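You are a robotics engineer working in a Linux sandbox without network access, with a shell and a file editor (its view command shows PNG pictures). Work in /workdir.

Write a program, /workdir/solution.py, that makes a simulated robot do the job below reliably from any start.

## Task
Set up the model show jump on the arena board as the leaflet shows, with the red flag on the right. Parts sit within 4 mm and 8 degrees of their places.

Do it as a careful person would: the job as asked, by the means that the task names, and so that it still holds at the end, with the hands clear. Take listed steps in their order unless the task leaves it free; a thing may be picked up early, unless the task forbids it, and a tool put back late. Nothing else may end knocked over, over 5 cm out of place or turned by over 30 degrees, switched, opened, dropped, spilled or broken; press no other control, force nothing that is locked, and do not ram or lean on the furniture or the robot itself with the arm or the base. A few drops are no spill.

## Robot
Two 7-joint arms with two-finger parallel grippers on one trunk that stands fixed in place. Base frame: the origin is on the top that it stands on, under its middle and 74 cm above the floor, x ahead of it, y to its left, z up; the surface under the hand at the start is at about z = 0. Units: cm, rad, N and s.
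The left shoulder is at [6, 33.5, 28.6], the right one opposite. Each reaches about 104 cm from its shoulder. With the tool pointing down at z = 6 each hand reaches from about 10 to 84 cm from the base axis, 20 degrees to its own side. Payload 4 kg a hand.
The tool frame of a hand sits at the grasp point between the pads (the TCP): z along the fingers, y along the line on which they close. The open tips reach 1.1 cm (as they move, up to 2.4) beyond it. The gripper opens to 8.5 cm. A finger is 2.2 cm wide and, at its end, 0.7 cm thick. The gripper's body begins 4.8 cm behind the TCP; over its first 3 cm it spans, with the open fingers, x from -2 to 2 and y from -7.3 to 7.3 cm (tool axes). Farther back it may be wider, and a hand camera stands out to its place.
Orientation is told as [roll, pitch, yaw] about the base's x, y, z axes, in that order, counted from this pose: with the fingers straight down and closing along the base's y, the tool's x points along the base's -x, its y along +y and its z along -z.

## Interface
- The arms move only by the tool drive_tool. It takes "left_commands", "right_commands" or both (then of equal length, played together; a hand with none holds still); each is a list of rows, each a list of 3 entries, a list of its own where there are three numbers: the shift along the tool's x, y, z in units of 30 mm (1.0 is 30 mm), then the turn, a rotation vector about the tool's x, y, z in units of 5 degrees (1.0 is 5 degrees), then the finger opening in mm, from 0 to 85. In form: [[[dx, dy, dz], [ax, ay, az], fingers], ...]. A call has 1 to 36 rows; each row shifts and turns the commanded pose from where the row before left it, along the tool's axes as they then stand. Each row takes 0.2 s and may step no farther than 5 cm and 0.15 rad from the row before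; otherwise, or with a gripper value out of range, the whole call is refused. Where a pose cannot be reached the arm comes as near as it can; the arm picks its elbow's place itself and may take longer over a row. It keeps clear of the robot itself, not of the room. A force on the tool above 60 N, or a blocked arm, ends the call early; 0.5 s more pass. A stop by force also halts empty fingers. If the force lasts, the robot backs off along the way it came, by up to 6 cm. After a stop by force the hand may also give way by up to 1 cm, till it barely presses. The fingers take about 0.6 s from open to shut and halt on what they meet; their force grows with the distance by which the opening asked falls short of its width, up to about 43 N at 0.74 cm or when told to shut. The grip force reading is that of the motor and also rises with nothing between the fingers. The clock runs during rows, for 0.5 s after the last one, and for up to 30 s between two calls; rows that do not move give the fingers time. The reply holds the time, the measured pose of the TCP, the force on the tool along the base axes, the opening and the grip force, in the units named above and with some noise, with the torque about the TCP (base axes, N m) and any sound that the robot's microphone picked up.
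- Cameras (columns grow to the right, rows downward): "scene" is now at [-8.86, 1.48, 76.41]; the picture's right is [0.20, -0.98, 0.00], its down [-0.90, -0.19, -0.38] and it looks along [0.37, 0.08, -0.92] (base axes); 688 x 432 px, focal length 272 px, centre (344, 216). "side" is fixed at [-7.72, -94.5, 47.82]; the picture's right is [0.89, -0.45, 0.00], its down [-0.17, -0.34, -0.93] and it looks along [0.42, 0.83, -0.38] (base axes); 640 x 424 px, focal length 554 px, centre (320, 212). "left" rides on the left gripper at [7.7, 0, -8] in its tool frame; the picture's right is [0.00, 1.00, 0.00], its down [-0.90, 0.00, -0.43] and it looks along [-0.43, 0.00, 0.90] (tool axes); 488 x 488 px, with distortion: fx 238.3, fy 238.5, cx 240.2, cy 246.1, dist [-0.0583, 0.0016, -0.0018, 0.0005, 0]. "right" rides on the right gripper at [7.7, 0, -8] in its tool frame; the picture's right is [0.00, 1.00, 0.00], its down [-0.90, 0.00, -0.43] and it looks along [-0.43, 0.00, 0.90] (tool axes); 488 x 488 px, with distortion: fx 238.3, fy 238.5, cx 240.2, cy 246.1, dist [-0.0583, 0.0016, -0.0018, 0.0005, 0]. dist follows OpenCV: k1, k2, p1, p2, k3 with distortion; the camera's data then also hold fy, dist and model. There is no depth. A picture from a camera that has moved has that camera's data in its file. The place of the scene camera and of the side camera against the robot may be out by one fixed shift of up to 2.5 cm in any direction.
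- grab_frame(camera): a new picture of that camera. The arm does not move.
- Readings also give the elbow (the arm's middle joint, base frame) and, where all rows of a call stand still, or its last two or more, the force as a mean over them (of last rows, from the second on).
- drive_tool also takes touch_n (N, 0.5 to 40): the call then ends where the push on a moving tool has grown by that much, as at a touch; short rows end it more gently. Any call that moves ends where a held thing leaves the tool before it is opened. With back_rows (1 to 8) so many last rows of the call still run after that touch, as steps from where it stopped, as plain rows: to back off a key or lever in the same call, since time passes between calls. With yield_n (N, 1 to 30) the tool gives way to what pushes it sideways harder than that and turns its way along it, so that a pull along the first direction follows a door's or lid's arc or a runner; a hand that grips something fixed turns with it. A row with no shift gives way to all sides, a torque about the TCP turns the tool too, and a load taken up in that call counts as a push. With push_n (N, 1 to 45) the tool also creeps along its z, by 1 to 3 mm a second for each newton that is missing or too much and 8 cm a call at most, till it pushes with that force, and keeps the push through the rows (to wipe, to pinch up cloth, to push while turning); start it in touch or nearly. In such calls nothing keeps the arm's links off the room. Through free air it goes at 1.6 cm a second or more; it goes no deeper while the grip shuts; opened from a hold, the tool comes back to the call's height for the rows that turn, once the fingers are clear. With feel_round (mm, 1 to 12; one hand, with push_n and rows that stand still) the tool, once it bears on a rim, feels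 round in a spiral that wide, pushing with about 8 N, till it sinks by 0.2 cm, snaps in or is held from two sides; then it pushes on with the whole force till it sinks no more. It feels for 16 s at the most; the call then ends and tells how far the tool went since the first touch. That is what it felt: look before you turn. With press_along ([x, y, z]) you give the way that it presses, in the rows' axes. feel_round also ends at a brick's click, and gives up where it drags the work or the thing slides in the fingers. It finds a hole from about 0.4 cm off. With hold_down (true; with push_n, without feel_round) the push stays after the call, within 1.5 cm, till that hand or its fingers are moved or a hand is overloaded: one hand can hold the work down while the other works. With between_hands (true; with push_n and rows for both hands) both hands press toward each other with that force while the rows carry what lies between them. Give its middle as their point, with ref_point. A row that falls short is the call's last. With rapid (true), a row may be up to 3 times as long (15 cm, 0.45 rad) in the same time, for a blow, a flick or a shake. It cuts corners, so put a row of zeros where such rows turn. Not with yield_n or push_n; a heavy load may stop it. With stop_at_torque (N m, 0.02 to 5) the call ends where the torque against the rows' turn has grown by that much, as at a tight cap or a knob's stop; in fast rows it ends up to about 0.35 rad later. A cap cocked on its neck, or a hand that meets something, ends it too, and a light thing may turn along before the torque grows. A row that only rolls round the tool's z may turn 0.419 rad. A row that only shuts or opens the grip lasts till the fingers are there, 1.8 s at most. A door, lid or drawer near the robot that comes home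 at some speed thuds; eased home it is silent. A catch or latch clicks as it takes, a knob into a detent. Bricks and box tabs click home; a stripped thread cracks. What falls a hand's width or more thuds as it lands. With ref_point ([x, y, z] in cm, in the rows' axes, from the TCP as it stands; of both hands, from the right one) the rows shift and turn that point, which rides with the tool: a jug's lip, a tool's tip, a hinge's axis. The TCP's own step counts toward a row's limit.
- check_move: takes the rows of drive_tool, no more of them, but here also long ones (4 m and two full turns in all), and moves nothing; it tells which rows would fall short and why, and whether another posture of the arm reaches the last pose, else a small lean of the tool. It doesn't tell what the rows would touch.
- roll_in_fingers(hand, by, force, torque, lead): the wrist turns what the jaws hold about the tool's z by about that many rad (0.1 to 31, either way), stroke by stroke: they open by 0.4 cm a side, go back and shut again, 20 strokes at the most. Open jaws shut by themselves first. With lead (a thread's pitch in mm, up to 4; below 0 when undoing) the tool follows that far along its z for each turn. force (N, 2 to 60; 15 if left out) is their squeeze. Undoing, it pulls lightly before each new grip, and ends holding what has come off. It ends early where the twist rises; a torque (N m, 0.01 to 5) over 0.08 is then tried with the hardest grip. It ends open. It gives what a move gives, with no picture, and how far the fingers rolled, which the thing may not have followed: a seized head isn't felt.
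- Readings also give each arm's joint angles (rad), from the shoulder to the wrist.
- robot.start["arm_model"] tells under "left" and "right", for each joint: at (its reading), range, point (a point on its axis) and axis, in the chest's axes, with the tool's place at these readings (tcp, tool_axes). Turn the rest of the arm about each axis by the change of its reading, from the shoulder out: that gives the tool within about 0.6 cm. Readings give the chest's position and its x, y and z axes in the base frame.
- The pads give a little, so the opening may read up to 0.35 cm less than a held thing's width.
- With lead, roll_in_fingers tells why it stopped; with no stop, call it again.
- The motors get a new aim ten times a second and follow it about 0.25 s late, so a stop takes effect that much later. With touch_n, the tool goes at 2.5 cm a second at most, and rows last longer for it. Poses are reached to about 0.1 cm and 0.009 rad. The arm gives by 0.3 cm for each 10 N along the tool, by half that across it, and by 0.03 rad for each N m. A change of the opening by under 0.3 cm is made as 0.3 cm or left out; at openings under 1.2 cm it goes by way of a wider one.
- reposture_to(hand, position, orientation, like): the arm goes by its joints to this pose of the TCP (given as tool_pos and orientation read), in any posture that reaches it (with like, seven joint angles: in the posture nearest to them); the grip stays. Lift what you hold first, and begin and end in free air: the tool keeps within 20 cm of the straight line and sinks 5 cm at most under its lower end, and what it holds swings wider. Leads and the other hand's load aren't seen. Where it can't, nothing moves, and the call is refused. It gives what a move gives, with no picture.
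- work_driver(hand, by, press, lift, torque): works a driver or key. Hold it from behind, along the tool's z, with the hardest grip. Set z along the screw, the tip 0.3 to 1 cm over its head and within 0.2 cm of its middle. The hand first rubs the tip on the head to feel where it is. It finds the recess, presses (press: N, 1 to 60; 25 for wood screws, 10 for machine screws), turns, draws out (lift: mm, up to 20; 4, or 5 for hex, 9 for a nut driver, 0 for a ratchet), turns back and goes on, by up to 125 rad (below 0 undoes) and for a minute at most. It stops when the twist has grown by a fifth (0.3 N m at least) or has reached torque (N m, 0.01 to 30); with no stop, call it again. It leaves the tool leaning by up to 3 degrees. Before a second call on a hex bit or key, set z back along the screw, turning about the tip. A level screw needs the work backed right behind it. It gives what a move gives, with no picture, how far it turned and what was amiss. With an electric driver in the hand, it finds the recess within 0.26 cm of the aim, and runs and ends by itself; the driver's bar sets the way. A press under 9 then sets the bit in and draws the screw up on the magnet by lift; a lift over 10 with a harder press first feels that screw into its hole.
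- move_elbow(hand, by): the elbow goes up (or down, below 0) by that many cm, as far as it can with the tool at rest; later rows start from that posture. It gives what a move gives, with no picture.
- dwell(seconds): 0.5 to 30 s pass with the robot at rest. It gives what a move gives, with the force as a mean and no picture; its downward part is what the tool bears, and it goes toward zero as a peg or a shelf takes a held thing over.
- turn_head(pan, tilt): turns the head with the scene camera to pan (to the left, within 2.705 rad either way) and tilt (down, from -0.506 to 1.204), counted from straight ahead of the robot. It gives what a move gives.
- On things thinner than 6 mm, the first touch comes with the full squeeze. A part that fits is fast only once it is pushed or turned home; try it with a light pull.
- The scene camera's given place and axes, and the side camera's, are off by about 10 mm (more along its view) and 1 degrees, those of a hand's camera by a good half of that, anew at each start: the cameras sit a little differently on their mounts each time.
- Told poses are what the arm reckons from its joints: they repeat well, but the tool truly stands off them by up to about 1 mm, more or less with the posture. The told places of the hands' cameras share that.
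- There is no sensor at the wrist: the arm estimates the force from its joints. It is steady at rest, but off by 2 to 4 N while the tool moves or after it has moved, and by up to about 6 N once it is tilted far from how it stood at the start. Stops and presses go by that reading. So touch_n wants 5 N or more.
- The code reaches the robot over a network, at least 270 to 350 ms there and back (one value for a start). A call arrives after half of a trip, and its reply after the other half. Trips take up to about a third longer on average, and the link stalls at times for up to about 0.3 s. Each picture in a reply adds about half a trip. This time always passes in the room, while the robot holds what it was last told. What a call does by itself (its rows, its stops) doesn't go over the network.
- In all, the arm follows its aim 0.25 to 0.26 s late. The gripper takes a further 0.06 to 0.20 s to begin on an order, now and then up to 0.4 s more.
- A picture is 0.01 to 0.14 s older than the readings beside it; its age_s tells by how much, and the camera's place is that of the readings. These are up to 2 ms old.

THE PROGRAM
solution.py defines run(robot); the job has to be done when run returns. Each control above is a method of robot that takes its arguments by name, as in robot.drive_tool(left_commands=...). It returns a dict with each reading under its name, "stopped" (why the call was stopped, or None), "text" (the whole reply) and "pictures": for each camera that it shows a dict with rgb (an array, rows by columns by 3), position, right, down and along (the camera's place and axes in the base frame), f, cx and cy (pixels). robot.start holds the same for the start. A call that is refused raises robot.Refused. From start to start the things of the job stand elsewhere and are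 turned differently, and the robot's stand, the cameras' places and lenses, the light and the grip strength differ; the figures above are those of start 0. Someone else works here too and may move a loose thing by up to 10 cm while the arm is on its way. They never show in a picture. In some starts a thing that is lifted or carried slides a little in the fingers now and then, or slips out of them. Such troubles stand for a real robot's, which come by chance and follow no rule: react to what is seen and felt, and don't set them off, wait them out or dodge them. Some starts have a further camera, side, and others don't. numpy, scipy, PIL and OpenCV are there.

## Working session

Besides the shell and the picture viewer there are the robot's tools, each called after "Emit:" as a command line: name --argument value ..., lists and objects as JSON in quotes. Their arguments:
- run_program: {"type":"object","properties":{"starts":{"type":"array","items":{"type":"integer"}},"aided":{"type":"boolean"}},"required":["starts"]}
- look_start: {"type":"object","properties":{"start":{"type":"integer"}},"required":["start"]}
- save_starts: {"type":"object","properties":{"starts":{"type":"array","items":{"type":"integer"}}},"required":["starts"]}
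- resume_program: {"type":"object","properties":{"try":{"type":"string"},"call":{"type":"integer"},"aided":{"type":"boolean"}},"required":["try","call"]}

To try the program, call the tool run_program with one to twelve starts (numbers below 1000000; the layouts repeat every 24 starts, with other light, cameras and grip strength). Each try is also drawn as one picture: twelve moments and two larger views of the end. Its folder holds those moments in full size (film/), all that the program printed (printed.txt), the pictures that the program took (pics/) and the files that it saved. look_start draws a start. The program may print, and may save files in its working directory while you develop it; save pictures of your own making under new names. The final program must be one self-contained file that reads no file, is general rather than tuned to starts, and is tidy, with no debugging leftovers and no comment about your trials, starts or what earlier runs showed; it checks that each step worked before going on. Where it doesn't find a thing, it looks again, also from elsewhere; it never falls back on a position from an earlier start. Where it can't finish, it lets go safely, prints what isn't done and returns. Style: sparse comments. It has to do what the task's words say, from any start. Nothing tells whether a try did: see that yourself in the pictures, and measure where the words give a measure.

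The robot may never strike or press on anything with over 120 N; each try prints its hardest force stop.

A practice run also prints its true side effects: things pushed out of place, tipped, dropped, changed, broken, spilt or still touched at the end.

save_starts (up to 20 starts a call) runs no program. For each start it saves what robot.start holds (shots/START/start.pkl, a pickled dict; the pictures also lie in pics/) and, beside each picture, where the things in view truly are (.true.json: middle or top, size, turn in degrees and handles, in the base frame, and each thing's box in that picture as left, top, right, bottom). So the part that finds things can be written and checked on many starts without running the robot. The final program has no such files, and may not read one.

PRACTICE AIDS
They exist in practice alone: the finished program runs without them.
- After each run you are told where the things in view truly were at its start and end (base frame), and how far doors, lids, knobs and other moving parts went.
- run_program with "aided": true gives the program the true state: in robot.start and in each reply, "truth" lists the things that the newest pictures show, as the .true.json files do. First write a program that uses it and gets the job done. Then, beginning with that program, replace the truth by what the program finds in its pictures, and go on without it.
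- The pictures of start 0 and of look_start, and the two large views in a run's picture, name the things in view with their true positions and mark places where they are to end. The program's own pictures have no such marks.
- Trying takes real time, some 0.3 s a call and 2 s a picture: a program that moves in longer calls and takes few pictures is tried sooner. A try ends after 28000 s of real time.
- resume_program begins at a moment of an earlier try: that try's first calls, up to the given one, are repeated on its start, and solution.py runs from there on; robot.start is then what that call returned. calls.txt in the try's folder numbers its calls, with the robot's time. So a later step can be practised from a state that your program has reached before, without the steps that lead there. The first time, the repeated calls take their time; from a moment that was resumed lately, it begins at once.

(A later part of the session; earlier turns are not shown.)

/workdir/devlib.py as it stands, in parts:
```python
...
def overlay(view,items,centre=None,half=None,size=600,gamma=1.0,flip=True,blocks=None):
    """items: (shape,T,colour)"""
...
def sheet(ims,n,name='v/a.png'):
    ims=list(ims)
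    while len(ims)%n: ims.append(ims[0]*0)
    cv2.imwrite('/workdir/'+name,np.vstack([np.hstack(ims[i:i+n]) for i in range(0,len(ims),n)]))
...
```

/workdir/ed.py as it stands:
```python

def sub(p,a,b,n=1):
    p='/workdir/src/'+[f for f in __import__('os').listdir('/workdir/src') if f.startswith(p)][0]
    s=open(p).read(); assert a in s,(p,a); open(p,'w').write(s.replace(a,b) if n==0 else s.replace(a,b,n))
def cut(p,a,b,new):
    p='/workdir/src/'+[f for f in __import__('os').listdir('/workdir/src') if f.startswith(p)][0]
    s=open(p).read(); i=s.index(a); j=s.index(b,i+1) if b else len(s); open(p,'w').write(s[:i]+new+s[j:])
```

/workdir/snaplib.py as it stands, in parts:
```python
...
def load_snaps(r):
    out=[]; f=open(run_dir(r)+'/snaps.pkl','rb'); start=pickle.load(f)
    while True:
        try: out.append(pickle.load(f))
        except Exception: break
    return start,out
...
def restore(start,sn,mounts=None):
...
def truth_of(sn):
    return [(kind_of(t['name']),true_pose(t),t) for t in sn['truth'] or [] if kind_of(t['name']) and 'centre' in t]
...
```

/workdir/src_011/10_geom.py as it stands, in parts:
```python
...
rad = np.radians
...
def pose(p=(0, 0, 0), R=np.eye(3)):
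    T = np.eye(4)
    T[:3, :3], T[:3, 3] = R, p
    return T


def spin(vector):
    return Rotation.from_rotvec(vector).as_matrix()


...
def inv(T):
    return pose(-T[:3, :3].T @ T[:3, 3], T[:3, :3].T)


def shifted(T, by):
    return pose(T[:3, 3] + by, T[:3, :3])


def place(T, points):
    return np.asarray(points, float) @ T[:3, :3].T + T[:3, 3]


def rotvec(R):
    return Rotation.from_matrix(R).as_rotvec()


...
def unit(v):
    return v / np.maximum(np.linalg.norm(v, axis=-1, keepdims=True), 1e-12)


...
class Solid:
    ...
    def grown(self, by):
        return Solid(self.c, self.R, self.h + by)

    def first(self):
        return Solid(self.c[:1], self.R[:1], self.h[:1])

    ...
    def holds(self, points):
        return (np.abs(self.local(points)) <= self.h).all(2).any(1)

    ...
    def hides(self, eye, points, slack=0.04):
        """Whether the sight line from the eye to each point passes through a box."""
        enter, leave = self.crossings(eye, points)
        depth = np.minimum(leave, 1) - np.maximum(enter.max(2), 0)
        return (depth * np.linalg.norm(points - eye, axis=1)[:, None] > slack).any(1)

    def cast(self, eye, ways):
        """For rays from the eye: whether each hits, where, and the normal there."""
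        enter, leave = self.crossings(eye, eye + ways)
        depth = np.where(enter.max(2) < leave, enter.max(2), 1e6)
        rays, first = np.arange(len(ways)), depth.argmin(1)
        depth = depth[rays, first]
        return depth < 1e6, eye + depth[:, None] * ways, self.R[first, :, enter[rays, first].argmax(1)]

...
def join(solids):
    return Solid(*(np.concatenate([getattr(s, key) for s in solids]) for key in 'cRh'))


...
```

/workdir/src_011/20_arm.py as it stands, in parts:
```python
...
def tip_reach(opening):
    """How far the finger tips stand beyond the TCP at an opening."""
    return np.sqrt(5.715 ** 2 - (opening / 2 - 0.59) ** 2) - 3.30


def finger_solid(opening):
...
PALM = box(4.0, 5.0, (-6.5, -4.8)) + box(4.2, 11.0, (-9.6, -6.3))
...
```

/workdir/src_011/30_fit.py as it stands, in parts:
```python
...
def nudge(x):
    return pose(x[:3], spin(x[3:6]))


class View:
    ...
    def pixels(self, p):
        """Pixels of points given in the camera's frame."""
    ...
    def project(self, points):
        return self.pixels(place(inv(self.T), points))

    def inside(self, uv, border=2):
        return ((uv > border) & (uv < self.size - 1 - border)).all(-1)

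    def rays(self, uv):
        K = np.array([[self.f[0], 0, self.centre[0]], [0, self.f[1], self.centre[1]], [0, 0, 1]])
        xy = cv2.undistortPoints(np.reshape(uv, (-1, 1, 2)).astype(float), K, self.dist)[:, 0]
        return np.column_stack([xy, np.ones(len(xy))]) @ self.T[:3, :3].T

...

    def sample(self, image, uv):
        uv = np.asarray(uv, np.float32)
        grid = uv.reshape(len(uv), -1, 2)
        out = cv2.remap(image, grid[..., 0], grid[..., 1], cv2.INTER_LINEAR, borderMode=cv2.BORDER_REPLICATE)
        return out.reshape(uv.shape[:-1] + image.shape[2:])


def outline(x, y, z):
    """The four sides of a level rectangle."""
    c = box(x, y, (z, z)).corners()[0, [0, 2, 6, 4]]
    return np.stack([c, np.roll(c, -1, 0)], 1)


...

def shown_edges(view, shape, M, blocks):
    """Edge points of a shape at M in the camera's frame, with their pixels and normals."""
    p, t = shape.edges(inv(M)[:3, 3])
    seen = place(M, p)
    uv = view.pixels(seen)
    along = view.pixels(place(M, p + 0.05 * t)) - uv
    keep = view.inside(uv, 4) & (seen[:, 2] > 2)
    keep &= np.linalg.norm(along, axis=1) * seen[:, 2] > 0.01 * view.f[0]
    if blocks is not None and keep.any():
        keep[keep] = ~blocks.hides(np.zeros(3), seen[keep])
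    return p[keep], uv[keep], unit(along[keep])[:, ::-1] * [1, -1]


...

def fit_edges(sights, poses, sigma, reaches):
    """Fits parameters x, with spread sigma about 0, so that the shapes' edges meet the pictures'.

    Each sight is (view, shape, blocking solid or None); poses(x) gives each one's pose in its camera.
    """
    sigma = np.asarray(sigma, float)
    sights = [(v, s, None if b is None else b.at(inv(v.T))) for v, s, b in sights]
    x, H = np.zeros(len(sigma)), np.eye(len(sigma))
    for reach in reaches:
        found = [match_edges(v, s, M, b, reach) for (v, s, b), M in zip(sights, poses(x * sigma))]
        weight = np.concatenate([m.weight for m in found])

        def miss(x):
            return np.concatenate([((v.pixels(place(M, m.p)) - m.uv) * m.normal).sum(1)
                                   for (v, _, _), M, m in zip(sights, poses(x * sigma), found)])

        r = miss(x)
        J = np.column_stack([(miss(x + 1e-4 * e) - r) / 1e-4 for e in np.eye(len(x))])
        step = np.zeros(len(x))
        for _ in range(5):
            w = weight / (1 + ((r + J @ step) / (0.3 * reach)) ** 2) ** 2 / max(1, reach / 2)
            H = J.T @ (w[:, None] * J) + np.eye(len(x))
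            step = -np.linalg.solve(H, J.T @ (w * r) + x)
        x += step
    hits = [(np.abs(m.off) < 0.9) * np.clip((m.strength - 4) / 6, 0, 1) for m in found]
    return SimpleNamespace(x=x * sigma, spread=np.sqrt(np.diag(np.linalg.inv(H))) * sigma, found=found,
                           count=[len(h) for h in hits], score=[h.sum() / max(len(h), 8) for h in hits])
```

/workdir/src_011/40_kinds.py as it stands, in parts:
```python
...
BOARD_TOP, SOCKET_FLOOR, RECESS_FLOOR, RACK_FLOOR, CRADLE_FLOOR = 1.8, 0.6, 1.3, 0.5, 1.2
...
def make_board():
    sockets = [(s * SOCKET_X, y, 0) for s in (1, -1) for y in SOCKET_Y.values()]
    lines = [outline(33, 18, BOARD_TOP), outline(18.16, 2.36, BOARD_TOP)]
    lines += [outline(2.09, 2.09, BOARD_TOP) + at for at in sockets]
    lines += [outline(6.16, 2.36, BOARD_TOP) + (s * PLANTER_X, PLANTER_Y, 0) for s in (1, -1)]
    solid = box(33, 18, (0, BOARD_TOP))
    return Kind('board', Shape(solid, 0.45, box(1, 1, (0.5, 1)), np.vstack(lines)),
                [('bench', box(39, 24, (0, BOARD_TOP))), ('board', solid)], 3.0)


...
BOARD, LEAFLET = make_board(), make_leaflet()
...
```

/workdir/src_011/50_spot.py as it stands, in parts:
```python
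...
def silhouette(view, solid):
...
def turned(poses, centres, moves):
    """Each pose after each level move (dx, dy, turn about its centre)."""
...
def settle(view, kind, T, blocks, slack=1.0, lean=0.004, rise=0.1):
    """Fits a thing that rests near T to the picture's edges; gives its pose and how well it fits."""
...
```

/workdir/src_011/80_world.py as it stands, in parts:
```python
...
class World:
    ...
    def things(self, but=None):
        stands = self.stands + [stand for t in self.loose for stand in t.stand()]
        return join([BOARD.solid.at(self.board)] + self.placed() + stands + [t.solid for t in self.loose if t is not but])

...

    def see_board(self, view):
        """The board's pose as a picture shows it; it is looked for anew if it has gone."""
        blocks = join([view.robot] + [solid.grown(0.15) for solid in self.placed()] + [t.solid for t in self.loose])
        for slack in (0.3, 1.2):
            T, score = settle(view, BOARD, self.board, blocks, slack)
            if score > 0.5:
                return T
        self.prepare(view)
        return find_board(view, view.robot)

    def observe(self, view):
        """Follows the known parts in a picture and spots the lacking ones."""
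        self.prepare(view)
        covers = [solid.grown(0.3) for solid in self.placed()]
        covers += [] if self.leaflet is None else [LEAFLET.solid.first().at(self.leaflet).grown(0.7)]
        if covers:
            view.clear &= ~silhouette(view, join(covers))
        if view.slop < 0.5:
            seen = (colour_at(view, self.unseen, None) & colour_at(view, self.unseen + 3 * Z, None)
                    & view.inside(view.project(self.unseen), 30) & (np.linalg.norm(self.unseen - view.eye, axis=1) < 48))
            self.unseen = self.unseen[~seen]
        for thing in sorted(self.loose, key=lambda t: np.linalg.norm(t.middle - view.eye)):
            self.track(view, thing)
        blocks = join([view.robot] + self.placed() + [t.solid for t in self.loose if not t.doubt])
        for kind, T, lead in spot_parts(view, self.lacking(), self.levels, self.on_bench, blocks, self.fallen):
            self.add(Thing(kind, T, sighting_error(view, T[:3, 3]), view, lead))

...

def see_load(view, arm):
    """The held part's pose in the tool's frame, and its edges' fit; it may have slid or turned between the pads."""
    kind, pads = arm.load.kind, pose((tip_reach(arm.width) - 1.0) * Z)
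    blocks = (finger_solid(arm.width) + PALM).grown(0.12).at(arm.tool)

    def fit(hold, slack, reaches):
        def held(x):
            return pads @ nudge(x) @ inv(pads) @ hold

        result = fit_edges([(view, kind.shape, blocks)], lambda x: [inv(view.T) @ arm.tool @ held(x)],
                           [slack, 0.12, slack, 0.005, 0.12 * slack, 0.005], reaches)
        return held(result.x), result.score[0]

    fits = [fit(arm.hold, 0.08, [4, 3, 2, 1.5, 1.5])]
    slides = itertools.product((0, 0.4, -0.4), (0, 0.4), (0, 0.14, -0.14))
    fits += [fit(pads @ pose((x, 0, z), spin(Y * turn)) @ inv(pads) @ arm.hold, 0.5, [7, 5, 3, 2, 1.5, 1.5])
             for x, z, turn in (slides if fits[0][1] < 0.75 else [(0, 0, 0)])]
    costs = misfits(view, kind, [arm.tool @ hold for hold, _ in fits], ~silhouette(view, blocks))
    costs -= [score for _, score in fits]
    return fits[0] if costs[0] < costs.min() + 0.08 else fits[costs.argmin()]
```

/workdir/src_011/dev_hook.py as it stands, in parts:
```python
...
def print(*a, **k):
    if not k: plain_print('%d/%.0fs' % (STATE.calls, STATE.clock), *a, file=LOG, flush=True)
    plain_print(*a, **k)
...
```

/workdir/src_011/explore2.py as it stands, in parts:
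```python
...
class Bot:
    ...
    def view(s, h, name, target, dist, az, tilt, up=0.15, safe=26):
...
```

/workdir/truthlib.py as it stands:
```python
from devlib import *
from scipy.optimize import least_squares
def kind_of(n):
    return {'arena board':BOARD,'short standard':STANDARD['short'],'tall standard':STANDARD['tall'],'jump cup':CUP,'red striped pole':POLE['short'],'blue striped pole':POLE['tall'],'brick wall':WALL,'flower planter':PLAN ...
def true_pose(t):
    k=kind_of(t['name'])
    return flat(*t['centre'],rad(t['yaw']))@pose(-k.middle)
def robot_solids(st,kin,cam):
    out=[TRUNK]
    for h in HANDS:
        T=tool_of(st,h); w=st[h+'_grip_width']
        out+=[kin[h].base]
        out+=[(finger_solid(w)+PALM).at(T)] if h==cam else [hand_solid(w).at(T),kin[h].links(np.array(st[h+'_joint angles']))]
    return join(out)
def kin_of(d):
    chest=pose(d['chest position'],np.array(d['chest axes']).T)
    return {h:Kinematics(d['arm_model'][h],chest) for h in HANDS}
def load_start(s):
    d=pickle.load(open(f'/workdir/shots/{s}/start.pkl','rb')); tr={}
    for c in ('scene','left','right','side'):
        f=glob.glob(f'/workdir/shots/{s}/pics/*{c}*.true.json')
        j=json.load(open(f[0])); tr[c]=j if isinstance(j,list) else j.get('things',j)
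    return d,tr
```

```bash
cd /workdir && export OMP_NUM_THREADS=1 && cat > e1.py <<'E'
from ed import *
cut('30','    def sample(self, image, uv):','\n\ndef outline','''    def sample(self, image, uv):
        uv = np.asarray(uv, np.float32)
        grid = uv.reshape(len(uv), -1, 2)
        out = cv2.remap(image, grid[..., 0], grid[..., 1], cv2.INTER_LINEAR, borderMode=cv2.BORDER_REPLICATE)
        return out.reshape(uv.shape[:-1] + image.shape[2:])

    def contrast(self):
        """The tone's slope at each pixel, as the entries xx, xy and yy of a tensor whose trace nears 1 on edges."""
        dx, dy = (cv2.Sobel(self.tone, cv2.CV_32F, *order) / 8 for order in ((1, 0), (0, 1)))
        J = np.dstack([(a * b).sum(2) for a, b in ((dx, dx), (dx, dy), (dy, dy))])
        return J / (J[..., :1] + J[..., 2:] + 0.3 * (self.tone.mean(2, keepdims=True) + 15))
''')
cut('30','def shown_edges(','def fit_edges(','''class Edges:
    """Points on edges with their directions, on a solid that may hide them."""

    def __init__(self, solid, points, tangents):
        self.solid, self.points, self.tangents = solid, points, tangents

    def edges(self, eye):
        shows = ~self.solid.hides(eye, self.points)
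        return self.points[shows], self.tangents[shows]


def thinned(shares):
    """An even choice of entries, each with its share."""
    return np.arange(len(shares)) * 0.618 % 1 < shares


def shown_edges(view, shape, M, blocks):
    """Edge points of a shape at M in the camera's frame, with their pixels and normals."""
    p, t = shape.edges(inv(M)[:3, 3])
    seen = place(M, p)
    uv = view.pixels(seen)
    along = view.pixels(place(M, p + 0.05 * t)) - uv
    keep = view.inside(uv, 4) & (seen[:, 2] > 2)
    keep &= np.linalg.norm(along, axis=1) * seen[:, 2] > 0.01 * view.f[0]
    if blocks is not None and keep.any():
        keep[keep] = ~blocks.hides(np.zeros(3), seen[keep])
    return p[keep], uv[keep], unit(along[keep])[:, ::-1] * [1, -1]


def edges_across(view, uv, normal, reach):
    """How far along each pixel's normal the picture's edge lies, within about reach pixels, and its strength."""
    if not len(uv):
        return np.zeros(0), np.zeros(0)
    along = normal[:, ::-1] * [1, -1]
    steps = np.arange(-2 * np.ceil(reach) - 4, 2 * np.ceil(reach) + 5) / 2
    line = uv[:, None] + steps[:, None] * normal[:, None]
    profile = sum(view.sample(view.tone, line + k * along[:, None]) for k in (-1.2, 0, 1.2)) / 3
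    slope = np.linalg.norm(profile[:, 2:] - profile[:, :-2], axis=2)
    slope *= 10 / np.sqrt(profile.mean((1, 2)) + 15)[:, None]
    before, here, after, steps = slope[:, :-2], slope[:, 1:-1], slope[:, 2:], steps[2:-2]
    merit = np.sqrt(here) * ((here >= before) & (here > after)) * np.exp(-(steps / reach) ** 2)
    rows, best = np.arange(len(uv)), merit.argmax(1)
    a, b, c = before[rows, best], here[rows, best], after[rows, best]
    off = steps[best] + np.clip(0.25 * (a - c) / np.minimum(a - 2 * b + c, -1e-6), -0.5, 0.5)
    return off, np.where(merit[rows, best] > 0, b, 0)


def match_edges(view, shape, M, blocks, reach):
    """The picture's edge across each of a shape's edge points; weak or crowded ones weigh less."""
    p, uv, normal = shown_edges(view, shape, M, blocks)
    off, strength = edges_across(view, uv, normal, reach)
    weight = np.clip((strength - 4) / 14, 0, 1)
    if reach < 3:
        d = uv[None] - uv[:, None]
        across, along = (np.abs((d * way[:, None]).sum(2)) for way in (normal, normal[:, ::-1] * [1, -1]))
        crowd = (along < 4) & (across > 0.3) & (across < 2.8) & (np.abs(normal @ normal.T) > 0.9)
        weight = weight * np.where(crowd.any(1) & isinstance(shape, Shape), 0.15, 1)
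    return SimpleNamespace(p=p, uv=uv + off[:, None] * normal, normal=normal, weight=weight, off=off, strength=strength)


''')
cut('80','def see_load(',None,'''def fit_hold(view, arm, hold, shapes, blocks, slack, reaches):
    """The held part's pose in the tool's frame near a guess, and the first shape's fit; it stays between the pads."""
    pads = pose((tip_reach(arm.width) - 1.0) * Z)

    def held(x):
        return pads @ nudge(x) @ inv(pads) @ hold

    fit = fit_edges([(view, shape, blocks) for shape in shapes], lambda x: [inv(view.T) @ arm.tool @ held(x)] * len(shapes),
                    [slack, 0.12, slack, 0.005, 0.15 * slack, 0.005], reaches)
    return held(fit.x), fit.score[0]


def gripper(arm):
    return (finger_solid(arm.width) + PALM).grown(0.15).at(arm.tool)


def likeness(view, kind, T, blocks):
    """The edges that a picture shows on a part, in its own frame, with no direction outweighing the others."""
    solid, eye = kind.shape.solid.grown(0.07), place(inv(T), view.eye)
    J = view.contrast()
    v, u = np.nonzero(silhouette(view, solid.at(T)) & (J[..., 0] + J[..., 2] > 0.65))
    xx, xy, yy = J[v, u].T
    turn = np.arctan2(2 * xy, xx - yy) / 2
    uv, normal = np.column_stack([u, v]), np.column_stack([np.cos(turn), np.sin(turn)])
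    off, strength = edges_across(view, uv, normal, 1.5)
    keep = (np.abs(off) < 0.55) & (strength > 8) & view.inside(uv, 6)
    if not keep.any():
        return kind.shape
    uv, along = (uv + off[:, None] * normal)[keep], normal[keep, ::-1] * [1, -1]
    ways = view.rays(uv) @ T[:3, :3]
    hit, points, _ = solid.cast(eye, ways)
    hit[hit] = ~blocks.grown(0.08).hides(view.eye, place(T, points[hit]))
    bins = np.rint(turn[keep][hit] / rad(45)).astype(int) % 4
    hit[hit] = thinned(60 / np.bincount(bins, minlength=4)[bins])
    return Edges(kind.shape.solid, points[hit], unit(view.rays(uv + along) @ T[:3, :3] - ways)[hit])


def see_load(view, arm, things):
    """The held part's pose in the tool's frame, and how well its likeness fits; it may have slid or turned."""
    load, pads = arm.load, pose((tip_reach(arm.width) - 1.0) * Z)
    blocks, M = gripper(arm) + things, inv(view.T) @ arm.tool @ pads
    points, _, normal = shown_edges(view, load.likeness, M @ inv(pads) @ arm.hold, blocks.at(inv(view.T)))
    if len(points) < 15:
        return arm.hold, 0.0
    points, J = place(inv(pads) @ arm.hold, points), view.contrast()
    products = np.column_stack([normal[:, 0] ** 2, 2 * normal.prod(1), normal[:, 1] ** 2])
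    shifts = 0.12 * np.array(list(itertools.product(range(-10, 11), [0], range(-6, 17))))
    step = 0.12 / max(np.linalg.norm(points[:, [0, 2]], axis=1).max(), 3)
    options = []
    for turn in step * np.arange(-int(0.35 / step), int(0.35 / step) + 1):
        uv = view.pixels(place(M, shifts[:, None] + points @ spin(Y * turn).T).astype('f'))
        slide = np.linalg.norm(shifts, axis=1) + 5 * abs(turn)
        merits = (view.sample(J, uv) * products).sum(2).mean(1) - 0.03 * slide - 0.04 * np.minimum(slide / 0.3, 1)
        options.append((merits.max(), pose(shifts[merits.argmax()], spin(Y * turn))))
    hold = pads @ max(options, key=lambda option: option[0])[1] @ inv(pads) @ arm.hold
    return fit_hold(view, arm, hold, [load.likeness, load.kind.shape], blocks, 0.08, [3, 2, 1.5, 1.5])
''')
cut('80','    def see_board(','    def observe(','''    def landmarks(self, focus):
        """The board with what stands on it; its edges thin out away from a point."""
        parts = [(BOARD, np.eye(4))] + [(s.kind, s.at) for s in self.slots if s.filled]
        solid = join([kind.solid.at(at) for kind, at in parts])
        points, tangents, shares = [], [], []
        for kind, at in parts:
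            points.append(place(at, kind.shape.points))
            tangents.append(kind.shape.tangents @ at[:3, :3].T)
            others = [k.solid.at(T).grown(0.2) for k, T in parts[1:] if T is not at]
            free = ~join(others).holds(points[-1]) if others else np.ones(len(points[-1]))
            inner = (np.abs(points[-1][:, :2]) < BOARD.solid.h[0, :2] - 0.1).all(1)
            shares.append(free * np.where(inner & (kind is BOARD), 1.5, 0.4))
        points, tangents, shares = (np.concatenate(a) for a in (points, tangents, shares))
        keep = thinned(shares * (0.3 + 1 / (1 + ((points - focus) ** 2).sum(1) / 30)))
        return SimpleNamespace(shape=Edges(solid, points[keep], tangents[keep]), middle=BOARD.middle, radius=BOARD.radius)

    def see_board(self, view, focus):
        """The board's pose as a picture shows it, most truly near a point of it; None if it isn't where it was."""
        marks, blocks = self.landmarks(focus), join([view.robot] + [t.solid for t in self.loose])
        fits = [settle(view, marks, self.board, blocks, slack) for slack in (0.3, 1.2)]
        T, score = fits[fits[1][1] > fits[0][1] + 0.1]
        return T if score > 0.4 else None

''')
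sub('40',"""    lines = [outline(33, 18, BOARD_TOP), outline(18.16""","""    lines = [outline(33, 18, BOARD_TOP), outline(18.16""")
E
python e1.py && cat > h4.py <<'E'
from snaplib import *
# tracking test: first picture of each carry is the reference
d=sys.argv[1]; lo,hi=int(sys.argv[2]),int(sys.argv[3])
start,S=load_snaps(d)
ims=[]; like=None; last=None
for i in range(lo,hi):
    sn=S[i]
    if sn['cam']=='scene' or not sn['arms'][sn['cam']]['load']: like=None; continue
    job,arm,v=restore(start,sn); k=arm.load.kind; w=job.world
    t=time.time()
    if like is None:
        hold=S[i+1]['arms'][arm.name]['hold'] if len(sys.argv)>4 else arm.hold
        hold,sc=fit_hold(v,arm,hold,[k.shape],gripper(arm),0.08,[4,3,2,1.5,1.5])
        like=likeness(v,k,arm.tool@hold,gripper(arm)); first=hold
        print(i,k.name,'ref %.2f'%sc,len(like.points))
    else:
        arm.hold=hold; arm.load.likeness=like
        hold,sc=see_load(v,arm,w.things())
        print(i,'   %.2f'%sc,(hold-first)[:3,3].round(2),np.degrees(rotvec(hold[:3,:3]@first[:3,:3].T)).round(1),'%.1fs'%(time.time()-t),sn['where'][-2])
    c=v.project(place(arm.tool@hold,k.middle))
    im=overlay(v,[(like,arm.tool@hold,(0,255,255))],centre=c,half=75 if k.radius<4 else 120,size=266,gamma=0.7)
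    cv2.putText(im,'%d'%i,(4,14),0,.5,(255,255,255)); ims.append(im)
sheet(ims[:30],6)
E
python h4.py runs/011_start16 12 48
```

```text
12 wall ref 0.84 197
13    0.73 [ 0.02 -0.02 -0.09] [-0.   0.7 -0. ] 0.4s standing_off
16 planter ref 0.56 238
17    0.78 [ 0.01 -0.01 -0.07] [-0.  -0.1 -0. ] 0.2s fit_in
18    0.80 [ 0.02  0.01 -0.03] [-0.  0. -0.] 0.2s standing_off
19    0.79 [ 0.01  0.   -0.04] [ 0.  -0.2 -0. ] 0.2s fit_in
20    0.78 [-0.03 -0.   -0.04] [ 0.  -0.2 -0.1] 0.2s fit_in
21    0.81 [ 0.    0.03 -0.03] [-0.  -0.2 -0.1] 0.2s standing_off
22    0.70 [-0.    0.02 -0.21] [ 0.  -0.3 -0.1] 0.2s standing_off
26 planter ref 0.75 241
27    0.90 [ 0.03  0.05 -0.04] [-0.   0.6 -0. ] 0.2s fit_in
28    0.90 [ 0.05 -0.    0.03] [-0.   0.6 -0. ] 0.2s standing_off
29    0.89 [ 0.05  0.02 -0.09] [-0.1  0.6 -0. ] 0.2s fit_in
30    0.83 [0.04 0.03 0.03] [-0.1  0.4  0. ] 0.2s fit_in
31    0.89 [0.01 0.02 0.01] [-0.1  0.2  0. ] 0.2s standing_off
32    0.78 [ 0.03  0.03 -0.14] [-0.1 -0.2  0. ] 0.2s standing_off
33    0.78 [ 0.    0.02 -0.12] [-0.  -0.5 -0.1] 0.2s fit_in
34    0.80 [ 0.04  0.03 -0.16] [-0.1 -0.4 -0. ] 0.2s fit_in
35    0.85 [ 0.07  0.01 -0.1 ] [-0.1 -0.3 -0.1] 0.2s recover
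37 planter ref 0.70 256
38    0.94 [-0.02 -0.04 -0.03] [-0.  0. -0.] 0.2s fit_in
39    0.78 [-0.02 -0.02 -0.  ] [-0. -0. -0.] 0.2s standing_off
40    0.76 [-0.02 -0.02 -0.01] [-0.   0.  -0.1] 0.2s fit_in
41    0.74 [-0.02 -0.02 -0.11] [ 0.   0.  -0.1] 0.2s fit_in
42    0.76 [-0.01 -0.05 -0.02] [ 0.1 -0.2 -0.2] 0.2s standing_off
43    0.76 [-0.04 -0.02 -0.05] [ 0.1 -0.4 -0.2] 0.2s standing_off
44    0.70 [-0.05 -0.04 -0.05] [ 0.1 -0.4 -0.2] 0.2s fit_in
45    0.80 [-0.   -0.03 -0.07] [ 0.1  0.2 -0.2] 0.2s fit_in
46    0.84 [ 0.04 -0.02 -0.09] [ 0.1  0.7 -0.1] 0.2s standing_off
```

View /workdir/v/a.png

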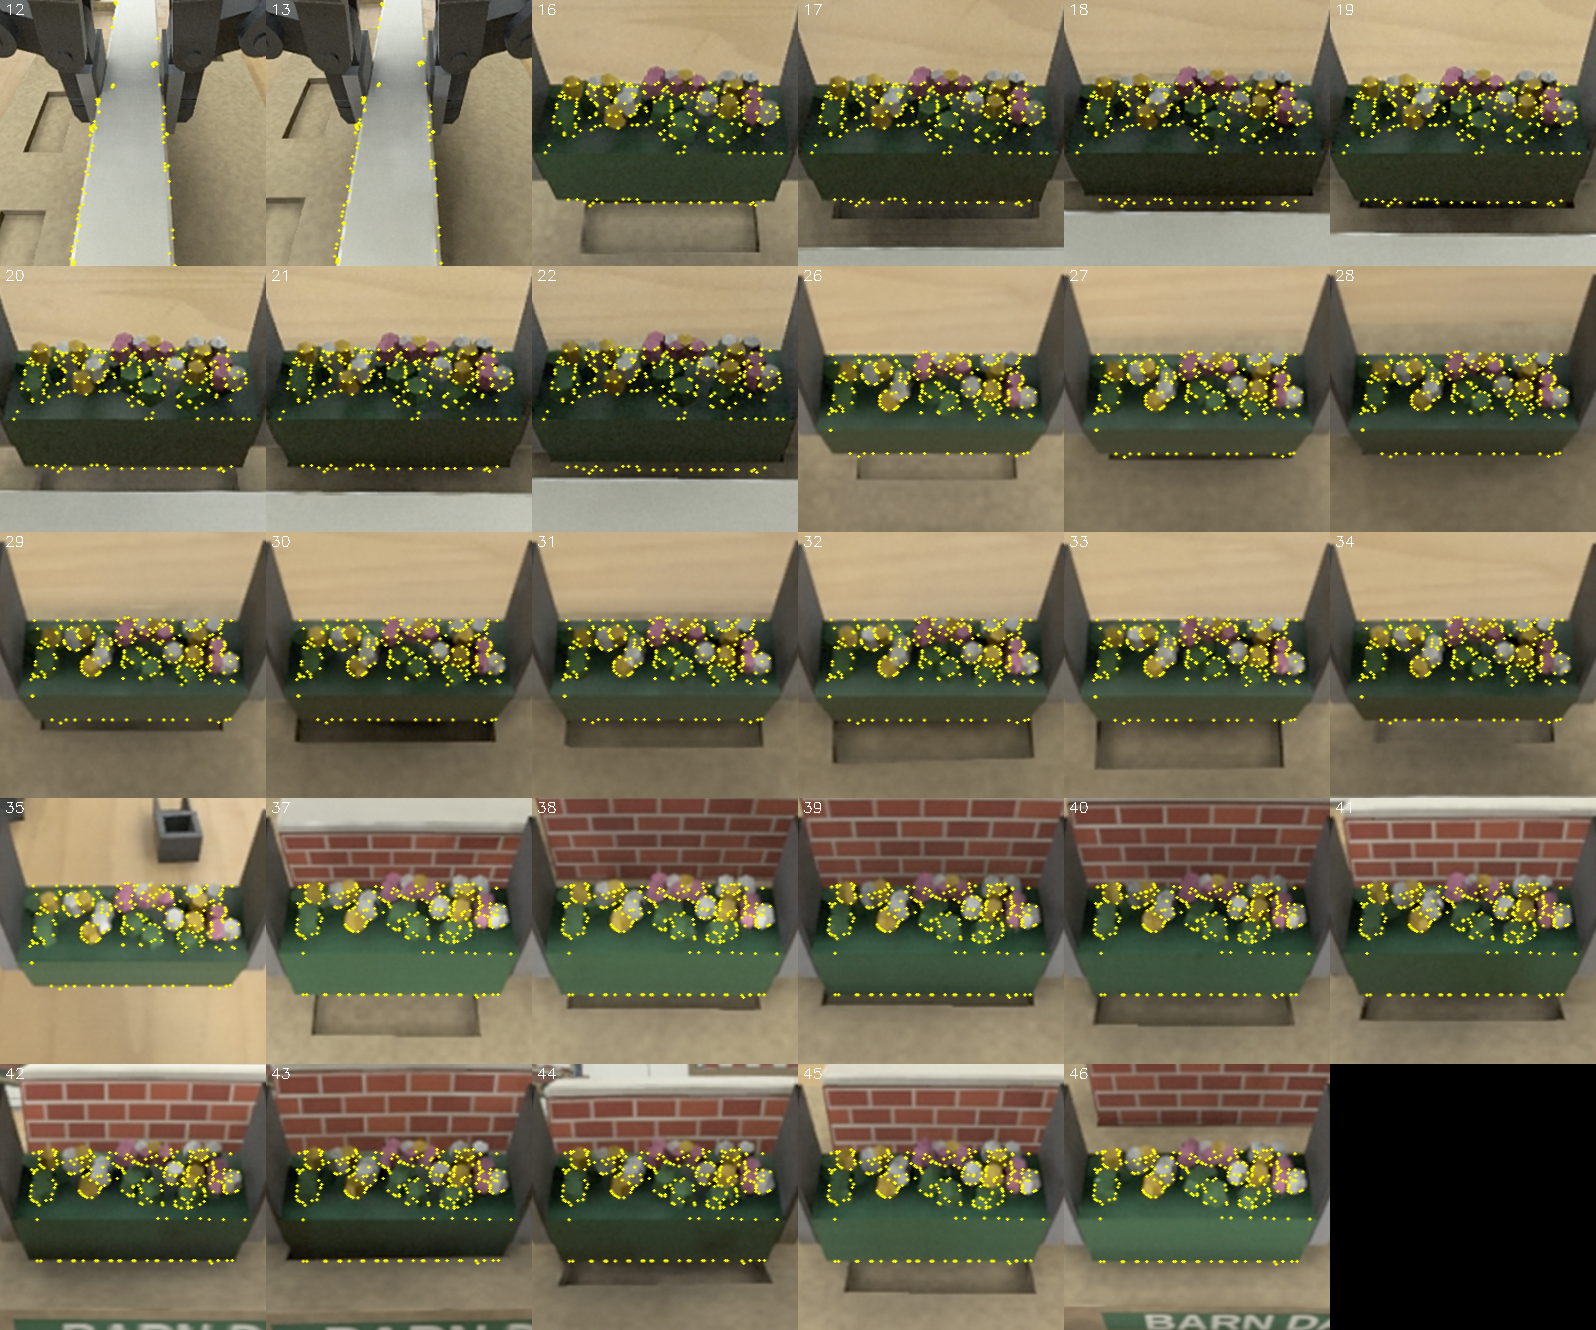

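```bash
cd /workdir && export OMP_NUM_THREADS=1 && cp v/a.png v/b.png && sed -i 's/^sheet(ims\[:30\],6)/sheet(ims[-30:],6,"v\/c.png")/' h4.py && python h4.py runs/011_start1 10 102
```

```text
11 wall ref 0.74 192
12    0.81 [ 0.    0.   -0.02] [ 0.   0.  -0.1] 0.3s fit_in
13    0.81 [ 0.   -0.02 -0.01] [ 0.   0.2 -0. ] 0.3s standing_off
16 planter ref 0.54 236
17    0.84 [-0.03 -0.01 -0.04] [ 0.   0.1 -0. ] 0.2s fit_in
18    0.84 [-0.03  0.03  0.05] [0.  0.2 0. ] 0.2s standing_off
19    0.85 [-0.04  0.04  0.04] [0.  0.2 0. ] 0.2s fit_in
20    0.77 [-0.06  0.04  0.01] [ 0.1 -0.2 -0.1] 0.2s fit_in
21    0.79 [-0.03  0.06  0.04] [ 0. -0. -0.] 0.2s standing_off
24 planter ref 0.74 235
25    0.83 [-0.02 -0.05 -0.04] [ 0.  -0.2 -0. ] 0.2s fit_in
26    0.79 [-0.01 -0.07 -0.03] [ 0.1 -0.3 -0.1] 0.2s standing_off
27    0.79 [-0.04 -0.05 -0.03] [ 0.1 -0.2 -0.1] 0.2s fit_in
28    0.83 [-0.08 -0.05 -0.09] [ 0.1 -0.4 -0.1] 0.2s fit_in
29    0.77 [-0.08 -0.07 -0.03] [ 0.1 -0.6 -0.1] 0.2s standing_off
30    0.82 [-0.09 -0.04 -0.06] [ 0.1 -0.4 -0.1] 0.2s standing_off
31    0.84 [-0.05 -0.06 -0.07] [ 0.1 -0.  -0.1] 0.2s fit_in
32    0.84 [-0.04 -0.07 -0.07] [ 0.2  0.2 -0.2] 0.2s fit_in
33    0.77 [-0.01 -0.06 -0.09] [ 0.2  0.4 -0.2] 0.2s standing_off
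34    0.77 [-0.09 -0.03 -0.12] [ 0.2  0.4 -0.2] 0.2s standing_off
37 short standard ref 0.75 165
38    0.84 [-0.05 -0.02  0.02] [ 0.  -0.1 -0. ] 0.3s fit_in
39    0.74 [0.16 0.04 0.05] [-0.   1.1 -0. ] 0.3s standing_off
40    0.82 [0.21 0.06 0.09] [-0.1  1.4 -0. ] 0.3s fit_in
41    0.77 [0.18 0.06 0.11] [-0.   1.4 -0. ] 0.3s fit_in
42    0.75 [0.18 0.04 0.1 ] [-0.   1.4 -0. ] 0.3s standing_off
45 short standard ref 0.95 161
46    0.86 [-0.01  0.03 -0.08] [-0.  -0.1  0. ] 0.3s fit_in
47    0.81 [0.01 0.02 0.  ] [-0.1  0.1  0. ] 0.3s standing_off
50 tall standard ref 0.96 175
51    0.87 [ 0.    0.   -0.01] [ 0.1 -0.1 -0. ] 0.5s fit_in
52    0.82 [ 0.03 -0.01 -0.02] [ 0.  -0.1 -0. ] 0.4s standing_off
61 tall standard ref 0.70 188
62    0.89 [ 0.01 -0.06 -0.02] [ 0.1  0.1 -0. ] 0.5s fit_in
63    0.91 [ 0.01 -0.07  0.06] [ 0.   0.1 -0. ] 0.5s fit_in
64    0.87 [-0.03 -0.04  0.04] [ 0.1 -0.   0. ] 0.5s standing_off
65    0.89 [-0.01 -0.04  0.02] [ 0.1 -0.   0. ] 0.5s fit_in
66    0.87 [-0.01 -0.04 -0.01] [ 0.1 -0.1  0. ] 0.5s fit_in
67    0.85 [-0.01 -0.08 -0.03] [ 0.2 -0.1 -0. ] 0.5s standing_off
68    0.82 [ 0.01 -0.   -0.15] [-0.1 -0.1 -0. ] 0.5s standing_off
71 cup ref 0.64 227
72    0.81 [ 0.02 -0.01 -0.11] [ 0.  -0.1 -0. ] 0.2s fit_in
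73    0.62 [ 0.   -0.01 -0.09] [ 0.1 -0.3 -0.1] 0.1s standing_off
76 cup ref 0.62 210
77    0.79 [-0.01 -0.03 -0.09] [ 0.   0.1 -0. ] 0.2s fit_in
78    0.59 [ 0.04 -0.04 -0.06] [-0.  0.  0.] 0.1s standing_off
81 cup ref 0.72 190
82    0.90 [ 0.02 -0.05  0.01] [-0.   0.1 -0. ] 0.2s fit_in
83    0.82 [ 0.02 -0.02 -0.  ] [-0.   0.1 -0. ] 0.1s standing_off
84    0.74 [ 0.05 -0.03  0.04] [-0.   2.4 -0.1] 0.2s recover
86 cup ref 0.70 193
87    0.89 [-0.03 -0.03 -0.  ] [ 0.  -0.2 -0.1] 0.2s fit_in
88    0.65 [-0.01  0.03  0.  ] [ 0.  -0.3 -0.1] 0.1s standing_off
89    0.71 [-0.08 -0.04 -0.02] [ 0.  -0.2 -0. ] 0.2s recover
91 cup ref 0.35 180
92    0.87 [ 0.1   0.02 -0.08] [-0.  -0.  -0.1] 0.1s fit_in
93    0.77 [ 0.09  0.03 -0.09] [-0.  -0.1 -0.1] 0.1s standing_off
94    0.90 [0.01 0.03 0.07] [-0.  -0.2 -0.2] 0.2s fit_in
95    0.88 [ 0.02 -0.02  0.02] [-0.  -0.2 -0.2] 0.1s fit_in
96    0.75 [0.03 0.02 0.02] [-0.  -0.2 -0.2] 0.1s standing_off
97    0.63 [0.04 0.01 0.01] [-0.  -0.1 -0.2] 0.1s standing_off
98    0.86 [ 0.06 -0.02  0.01] [-0.  -0.1 -0.2] 0.2s fit_in
99    0.78 [ 0.07  0.01 -0.  ] [-0.  -0.3 -0.2] 0.2s fit_in
100    0.80 [ 0.08  0.06 -0.12] [-0.  -0.3 -0.2] 0.1s standing_off
101    0.65 [ 0.1   0.01 -0.11] [ 0.  -0.4 -0.2] 0.1s standing_off
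```

```bash
cd /workdir && export OMP_NUM_THREADS=1 && cat > h5.py <<'E'
from snaplib import *
rng=np.random.default_rng(0)
for d in ('runs/011_start1','runs/011_start16'):
    start,S=load_snaps(d); out=[]
    for i,sn in enumerate(S[:125]):
        if sn['cam']=='scene' or 'fit_in' not in sn['where']: continue
        job,arm,v=restore(start,sn); w=job.world
        focus=place(inv(w.board),place(arm.tool@arm.hold,arm.load.kind.foot.mean(0)) if arm.load else arm.tool[:3,3]-8*Z)
        tb=[T for k,T,t in truth_of(sn) if k is BOARD]
        marks,blocks=w.landmarks(focus),join([v.robot]+[t.solid for t in w.loose])
        t=time.time()
        T,sc=settle(v,marks,w.board,blocks,0.3); T2,sc2=settle(v,marks,w.board,blocks,1.2); dt=time.time()-t
        n=len(shown_edges(v,marks.shape,inv(v.T)@T,blocks.at(inv(v.T)))[0])
        B=w.board
        bad=[]
        for r in (0.6,1.2,3,6):
            a=rng.uniform(0,7); w.board=shifted(B,r*np.array([np.cos(a),np.sin(a),0]))
            F=w.see_board(v,focus); bad.append('none' if F is None else '%.2f'%np.linalg.norm(place(F,focus)-place(T,focus)))
        e=(place(T,focus)-place(B,focus))
        print(i,'n',n,'%.2f %.2f'%(sc,sc2),'vs prior',e.round(2),'d12 %.2f'%np.linalg.norm(place(T,focus)-place(T2,focus)),bad,'%.2f'%dt)
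E
python h5.py > v/h5.txt; awk 'NR%3==0' v/h5.txt; sort -k4 -n v/h5.txt | head -8
```

```text
Traceback (most recent call last):
  File "/workdir/h5.py", line 18, in <module>
    F=w.see_board(v,focus); bad.append('none' if F is None else '%.2f'%np.linalg.norm(place(F,focus)-place(T,focus)))
  File "/workdir/src/80_world.py", line 140, in see_board
    T, score = fits[fits[1][1] > fits[0][1] + 0.1]
               ~~~~^^^^^^^^^^^^^^^^^^^^^^^^^^^^^^^
TypeError: list indices must be integers or slices, not numpy.bool
```

```bash
cd /workdir && export OMP_NUM_THREADS=1 && python - <<'E'
from ed import *
sub('80','''        fits = [settle(view, marks, self.board, blocks, slack) for slack in (0.3, 1.2)]
        T, score = fits[fits[1][1] > fits[0][1] + 0.1]
''','''        near, far = (settle(view, marks, self.board, blocks, slack) for slack in (0.3, 1.2))
        T, score = far if far[1] > near[1] + 0.1 else near
''')
E
python h5.py > v/h5.txt; awk 'NR%3==0' v/h5.txt; sort -k4 -n v/h5.txt | head -8
```

```text
13 n 63 0.88 0.88 vs prior [-0.   -0.03 -0.01] d12 0.00 ['0.00', 'none', 'none', 'none'] 0.05
17 n 69 0.86 0.91 vs prior [0.03 0.04 0.05] d12 0.01 ['0.01', 'none', '2.89', 'none'] 0.04
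20 n 54 0.76 0.78 vs prior [ 0.01 -0.04  0.  ] d12 0.00 ['0.00', '1.15', 'none', 'none'] 0.04
24 n 101 0.71 0.71 vs prior [-0.05 -0.11  0.05] d12 0.00 ['0.10', 'none', 'none', 'none'] 0.04
27 n 73 0.60 0.62 vs prior [ 0.01 -0.02 -0.02] d12 0.00 ['none', 'none', 'none', 'none'] 0.04
30 n 52 0.66 0.66 vs prior [ 0.01  0.   -0.01] d12 0.00 ['none', 'none', 'none', 'none'] 0.03
33 n 58 0.65 0.65 vs prior [ 0.04 -0.   -0.01] d12 0.00 ['none', 'none', 'none', 'none'] 0.03
37 n 62 0.85 0.85 vs prior [-0.07  0.06 -0.01] d12 0.00 ['0.00', 'none', 'none', 'none'] 0.04
40 n 59 0.87 0.87 vs prior [ 0.01 -0.02  0.01] d12 0.00 ['0.00', 'none', 'none', 'none'] 0.04
43 n 112 0.88 0.88 vs prior [ 0.06 -0.02  0.03] d12 0.00 ['0.00', 'none', 'none', 'none'] 0.04
47 n 65 0.67 0.67 vs prior [-0.03 -0.04  0.05] d12 0.00 ['0.00', 'none', 'none', 'none'] 0.03
51 n 127 0.79 0.79 vs prior [-0.02  0.02  0.01] d12 0.00 ['none', 'none', 'none', 'none'] 0.05
54 n 243 0.84 0.84 vs prior [ 0.08 -0.02  0.01] d12 0.01 ['0.00', '0.48', 'none', 'none'] 0.09
63 n 129 0.83 0.83 vs prior [-0.01 -0.06  0.03] d12 0.00 ['0.00', 'none', 'none', 'none'] 0.07
66 n 126 0.89 0.89 vs prior [-0.04 -0.04  0.04] d12 0.00 ['0.48', '1.40', 'none', 'none'] 0.07
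69 n 164 0.79 0.79 vs prior [0.03 0.01 0.08] d12 0.00 ['0.19', 'none', 'none', 'none'] 0.08
73 n 165 0.81 0.80 vs prior [ 0.01 -0.03 -0.02] d12 0.00 ['0.48', 'none', 'none', 'none'] 0.08
77 n 151 0.83 0.83 vs prior [ 0.02 -0.05  0.02] d12 0.00 ['none', 'none', 'none', 'none'] 0.07
81 n 163 0.84 0.83 vs prior [ 0.11 -0.04  0.  ] d12 0.00 ['none', 'none', 'none', 'none'] 0.09
86 n 163 0.81 0.81 vs prior [0.08 0.03 0.02] d12 0.01 ['0.41', 'none', 'none', 'none'] 0.09
91 n 163 0.81 0.81 vs prior [0.12 0.01 0.02] d12 0.00 ['none', 'none', 'none', 'none'] 0.09
94 n 171 0.83 0.84 vs prior [0.03 0.02 0.  ] d12 0.00 ['none', 'none', 'none', 'none'] 0.10
97 n 146 0.75 0.75 vs prior [0.1  0.03 0.08] d12 0.00 ['0.00', 'none', 'none', 'none'] 0.10
100 n 149 0.89 0.92 vs prior [ 0.06 -0.09 -0.02] d12 0.02 ['0.47', 'none', 'none', 'none'] 0.10
114 n 125 0.71 0.70 vs prior [0.01 0.03 0.  ] d12 0.01 ['none', 'none', 'none', 'none'] 0.06
119 n 121 0.66 0.65 vs prior [ 0.04  0.01 -0.01] d12 0.00 ['none', 'none', 'none', 'none'] 0.07
124 n 125 0.69 0.70 vs prior [ 0.05 -0.03  0.05] d12 0.01 ['none', 'none', 'none', 'none'] 0.06
13 n 64 0.87 0.87 vs prior [ 0.   -0.    0.02] d12 0.00 ['0.00', 'none', 'none', 'none'] 0.05
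17 n 89 0.84 0.86 vs prior [0.01 0.03 0.12] d12 0.00 ['0.49', 'none', 'none', 'none'] 0.04
20 n 63 0.77 0.77 vs prior [-0.01  0.02  0.08] d12 0.00 ['1.02', 'none', 'none', 'none'] 0.03
23 n 139 0.87 0.87 vs prior [0.03 0.13 0.06] d12 0.00 ['0.00', 'none', 'none', 'none'] 0.05
28 n 61 0.73 0.73 vs prior [-0.02  0.02  0.  ] d12 0.00 ['none', '1.25', 'none', 'none'] 0.03
31 n 78 0.79 0.79 vs prior [-0.02  0.02 -0.01] d12 0.00 ['0.85', 'none', 'none', 'none'] 0.04
34 n 84 0.68 0.70 vs prior [0.03 0.01 0.03] d12 0.00 ['0.00', 'none', 'none', 'none'] 0.04
39 n 31 0.71 0.71 vs prior [-0.02 -0.03  0.05] d12 0.00 ['0.01', 'none', 'none', 'none'] 0.04
42 n 58 0.57 0.57 vs prior [-0.   -0.02  0.03] d12 0.00 ['0.00', '1.30', 'none', 'none'] 0.04
45 n 77 0.48 0.67 vs prior [ 0.04 -0.01  0.01] d12 0.36 ['0.36', '1.09', '2.88', '6.06'] 0.04
48 n 119 0.59 0.87 vs prior [-0.05  0.   -0.07] d12 0.38 ['0.38', 'none', 'none', 'none'] 0.04
53 n 58 0.68 0.68 vs prior [-0.   -0.02  0.02] d12 0.00 ['none', 'none', 'none', 'none'] 0.03
59 n 45 0.84 0.84 vs prior [ 0.01 -0.07  0.09] d12 0.00 ['0.00', 'none', 'none', 'none'] 0.04
62 n 45 0.86 0.86 vs prior [ 0.03 -0.01  0.07] d12 0.00 ['0.70', 'none', 'none', 'none'] 0.04
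65 n 46 0.22 0.80 vs prior [0.   0.03 0.  ] d12 0.42 ['0.69', 'none', '2.60', 'none'] 0.04
68 n 30 0.74 0.74 vs prior [-0.28  0.11  0.08] d12 0.00 ['none', '1.44', 'none', '6.38'] 0.04
71 n 29 0.74 0.73 vs prior [ 0.03 -0.   -0.01] d12 0.15 ['none', 'none', 'none', 'none'] 0.04
80 n 98 0.43 0.81 vs prior [ 0.09 -0.07  0.03] d12 0.10 ['none', 'none', '2.11', 'none'] 0.04
83 n 58 0.74 0.71 vs prior [-0.01  0.02 -0.01] d12 0.00 ['0.05', 'none', 'none', 'none'] 0.03
94 n 47 0.75 0.75 vs prior [-0.01 -0.02  0.01] d12 0.01 ['0.82', 'none', 'none', 'none'] 0.03
97 n 33 0.75 0.69 vs prior [-0.   -0.01  0.  ] d12 0.15 ['0.53', 'none', '3.02', 'none'] 0.03
100 n 55 0.38 0.58 vs prior [-0.01 -0.02 -0.03] d12 0.07 ['none', 'none', 'none', 'none'] 0.03
103 n 68 0.82 0.82 vs prior [-0.    0.02  0.04] d12 0.00 ['0.68', 'none', 'none', 'none'] 0.04
106 n 51 0.67 0.68 vs prior [-0.02  0.04 -0.02] d12 0.10 ['0.49', 'none', 'none', 'none'] 0.03
22 n 59 0.18 0.87 vs prior [ 0.   -0.02 -0.02] d12 0.32 ['none', 'none', 'none', 'none'] 0.03
65 n 46 0.22 0.80 vs prior [0.   0.03 0.  ] d12 0.42 ['0.69', 'none', '2.60', 'none'] 0.04
43 n 67 0.32 0.53 vs prior [-0.07  0.04 -0.  ] d12 0.60 ['0.62', 'none', 'none', 'none'] 0.04
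102 n 60 0.36 0.36 vs prior [-0.08 -0.01 -0.  ] d12 0.09 ['none', 'none', 'none', 'none'] 0.04
100 n 55 0.38 0.58 vs prior [-0.01 -0.02 -0.03] d12 0.07 ['none', 'none', 'none', 'none'] 0.03
47 n 117 0.42 0.62 vs prior [-0.    0.05 -0.03] d12 0.37 ['none', 'none', 'none', 'none'] 0.05
80 n 98 0.43 0.81 vs prior [ 0.09 -0.07  0.03] d12 0.10 ['none', 'none', '2.11', 'none'] 0.04
72 n 44 0.44 0.41 vs prior [ 0.03 -0.09 -0.03] d12 0.23 ['0.30', 'none', 'none', '5.95'] 0.04
```

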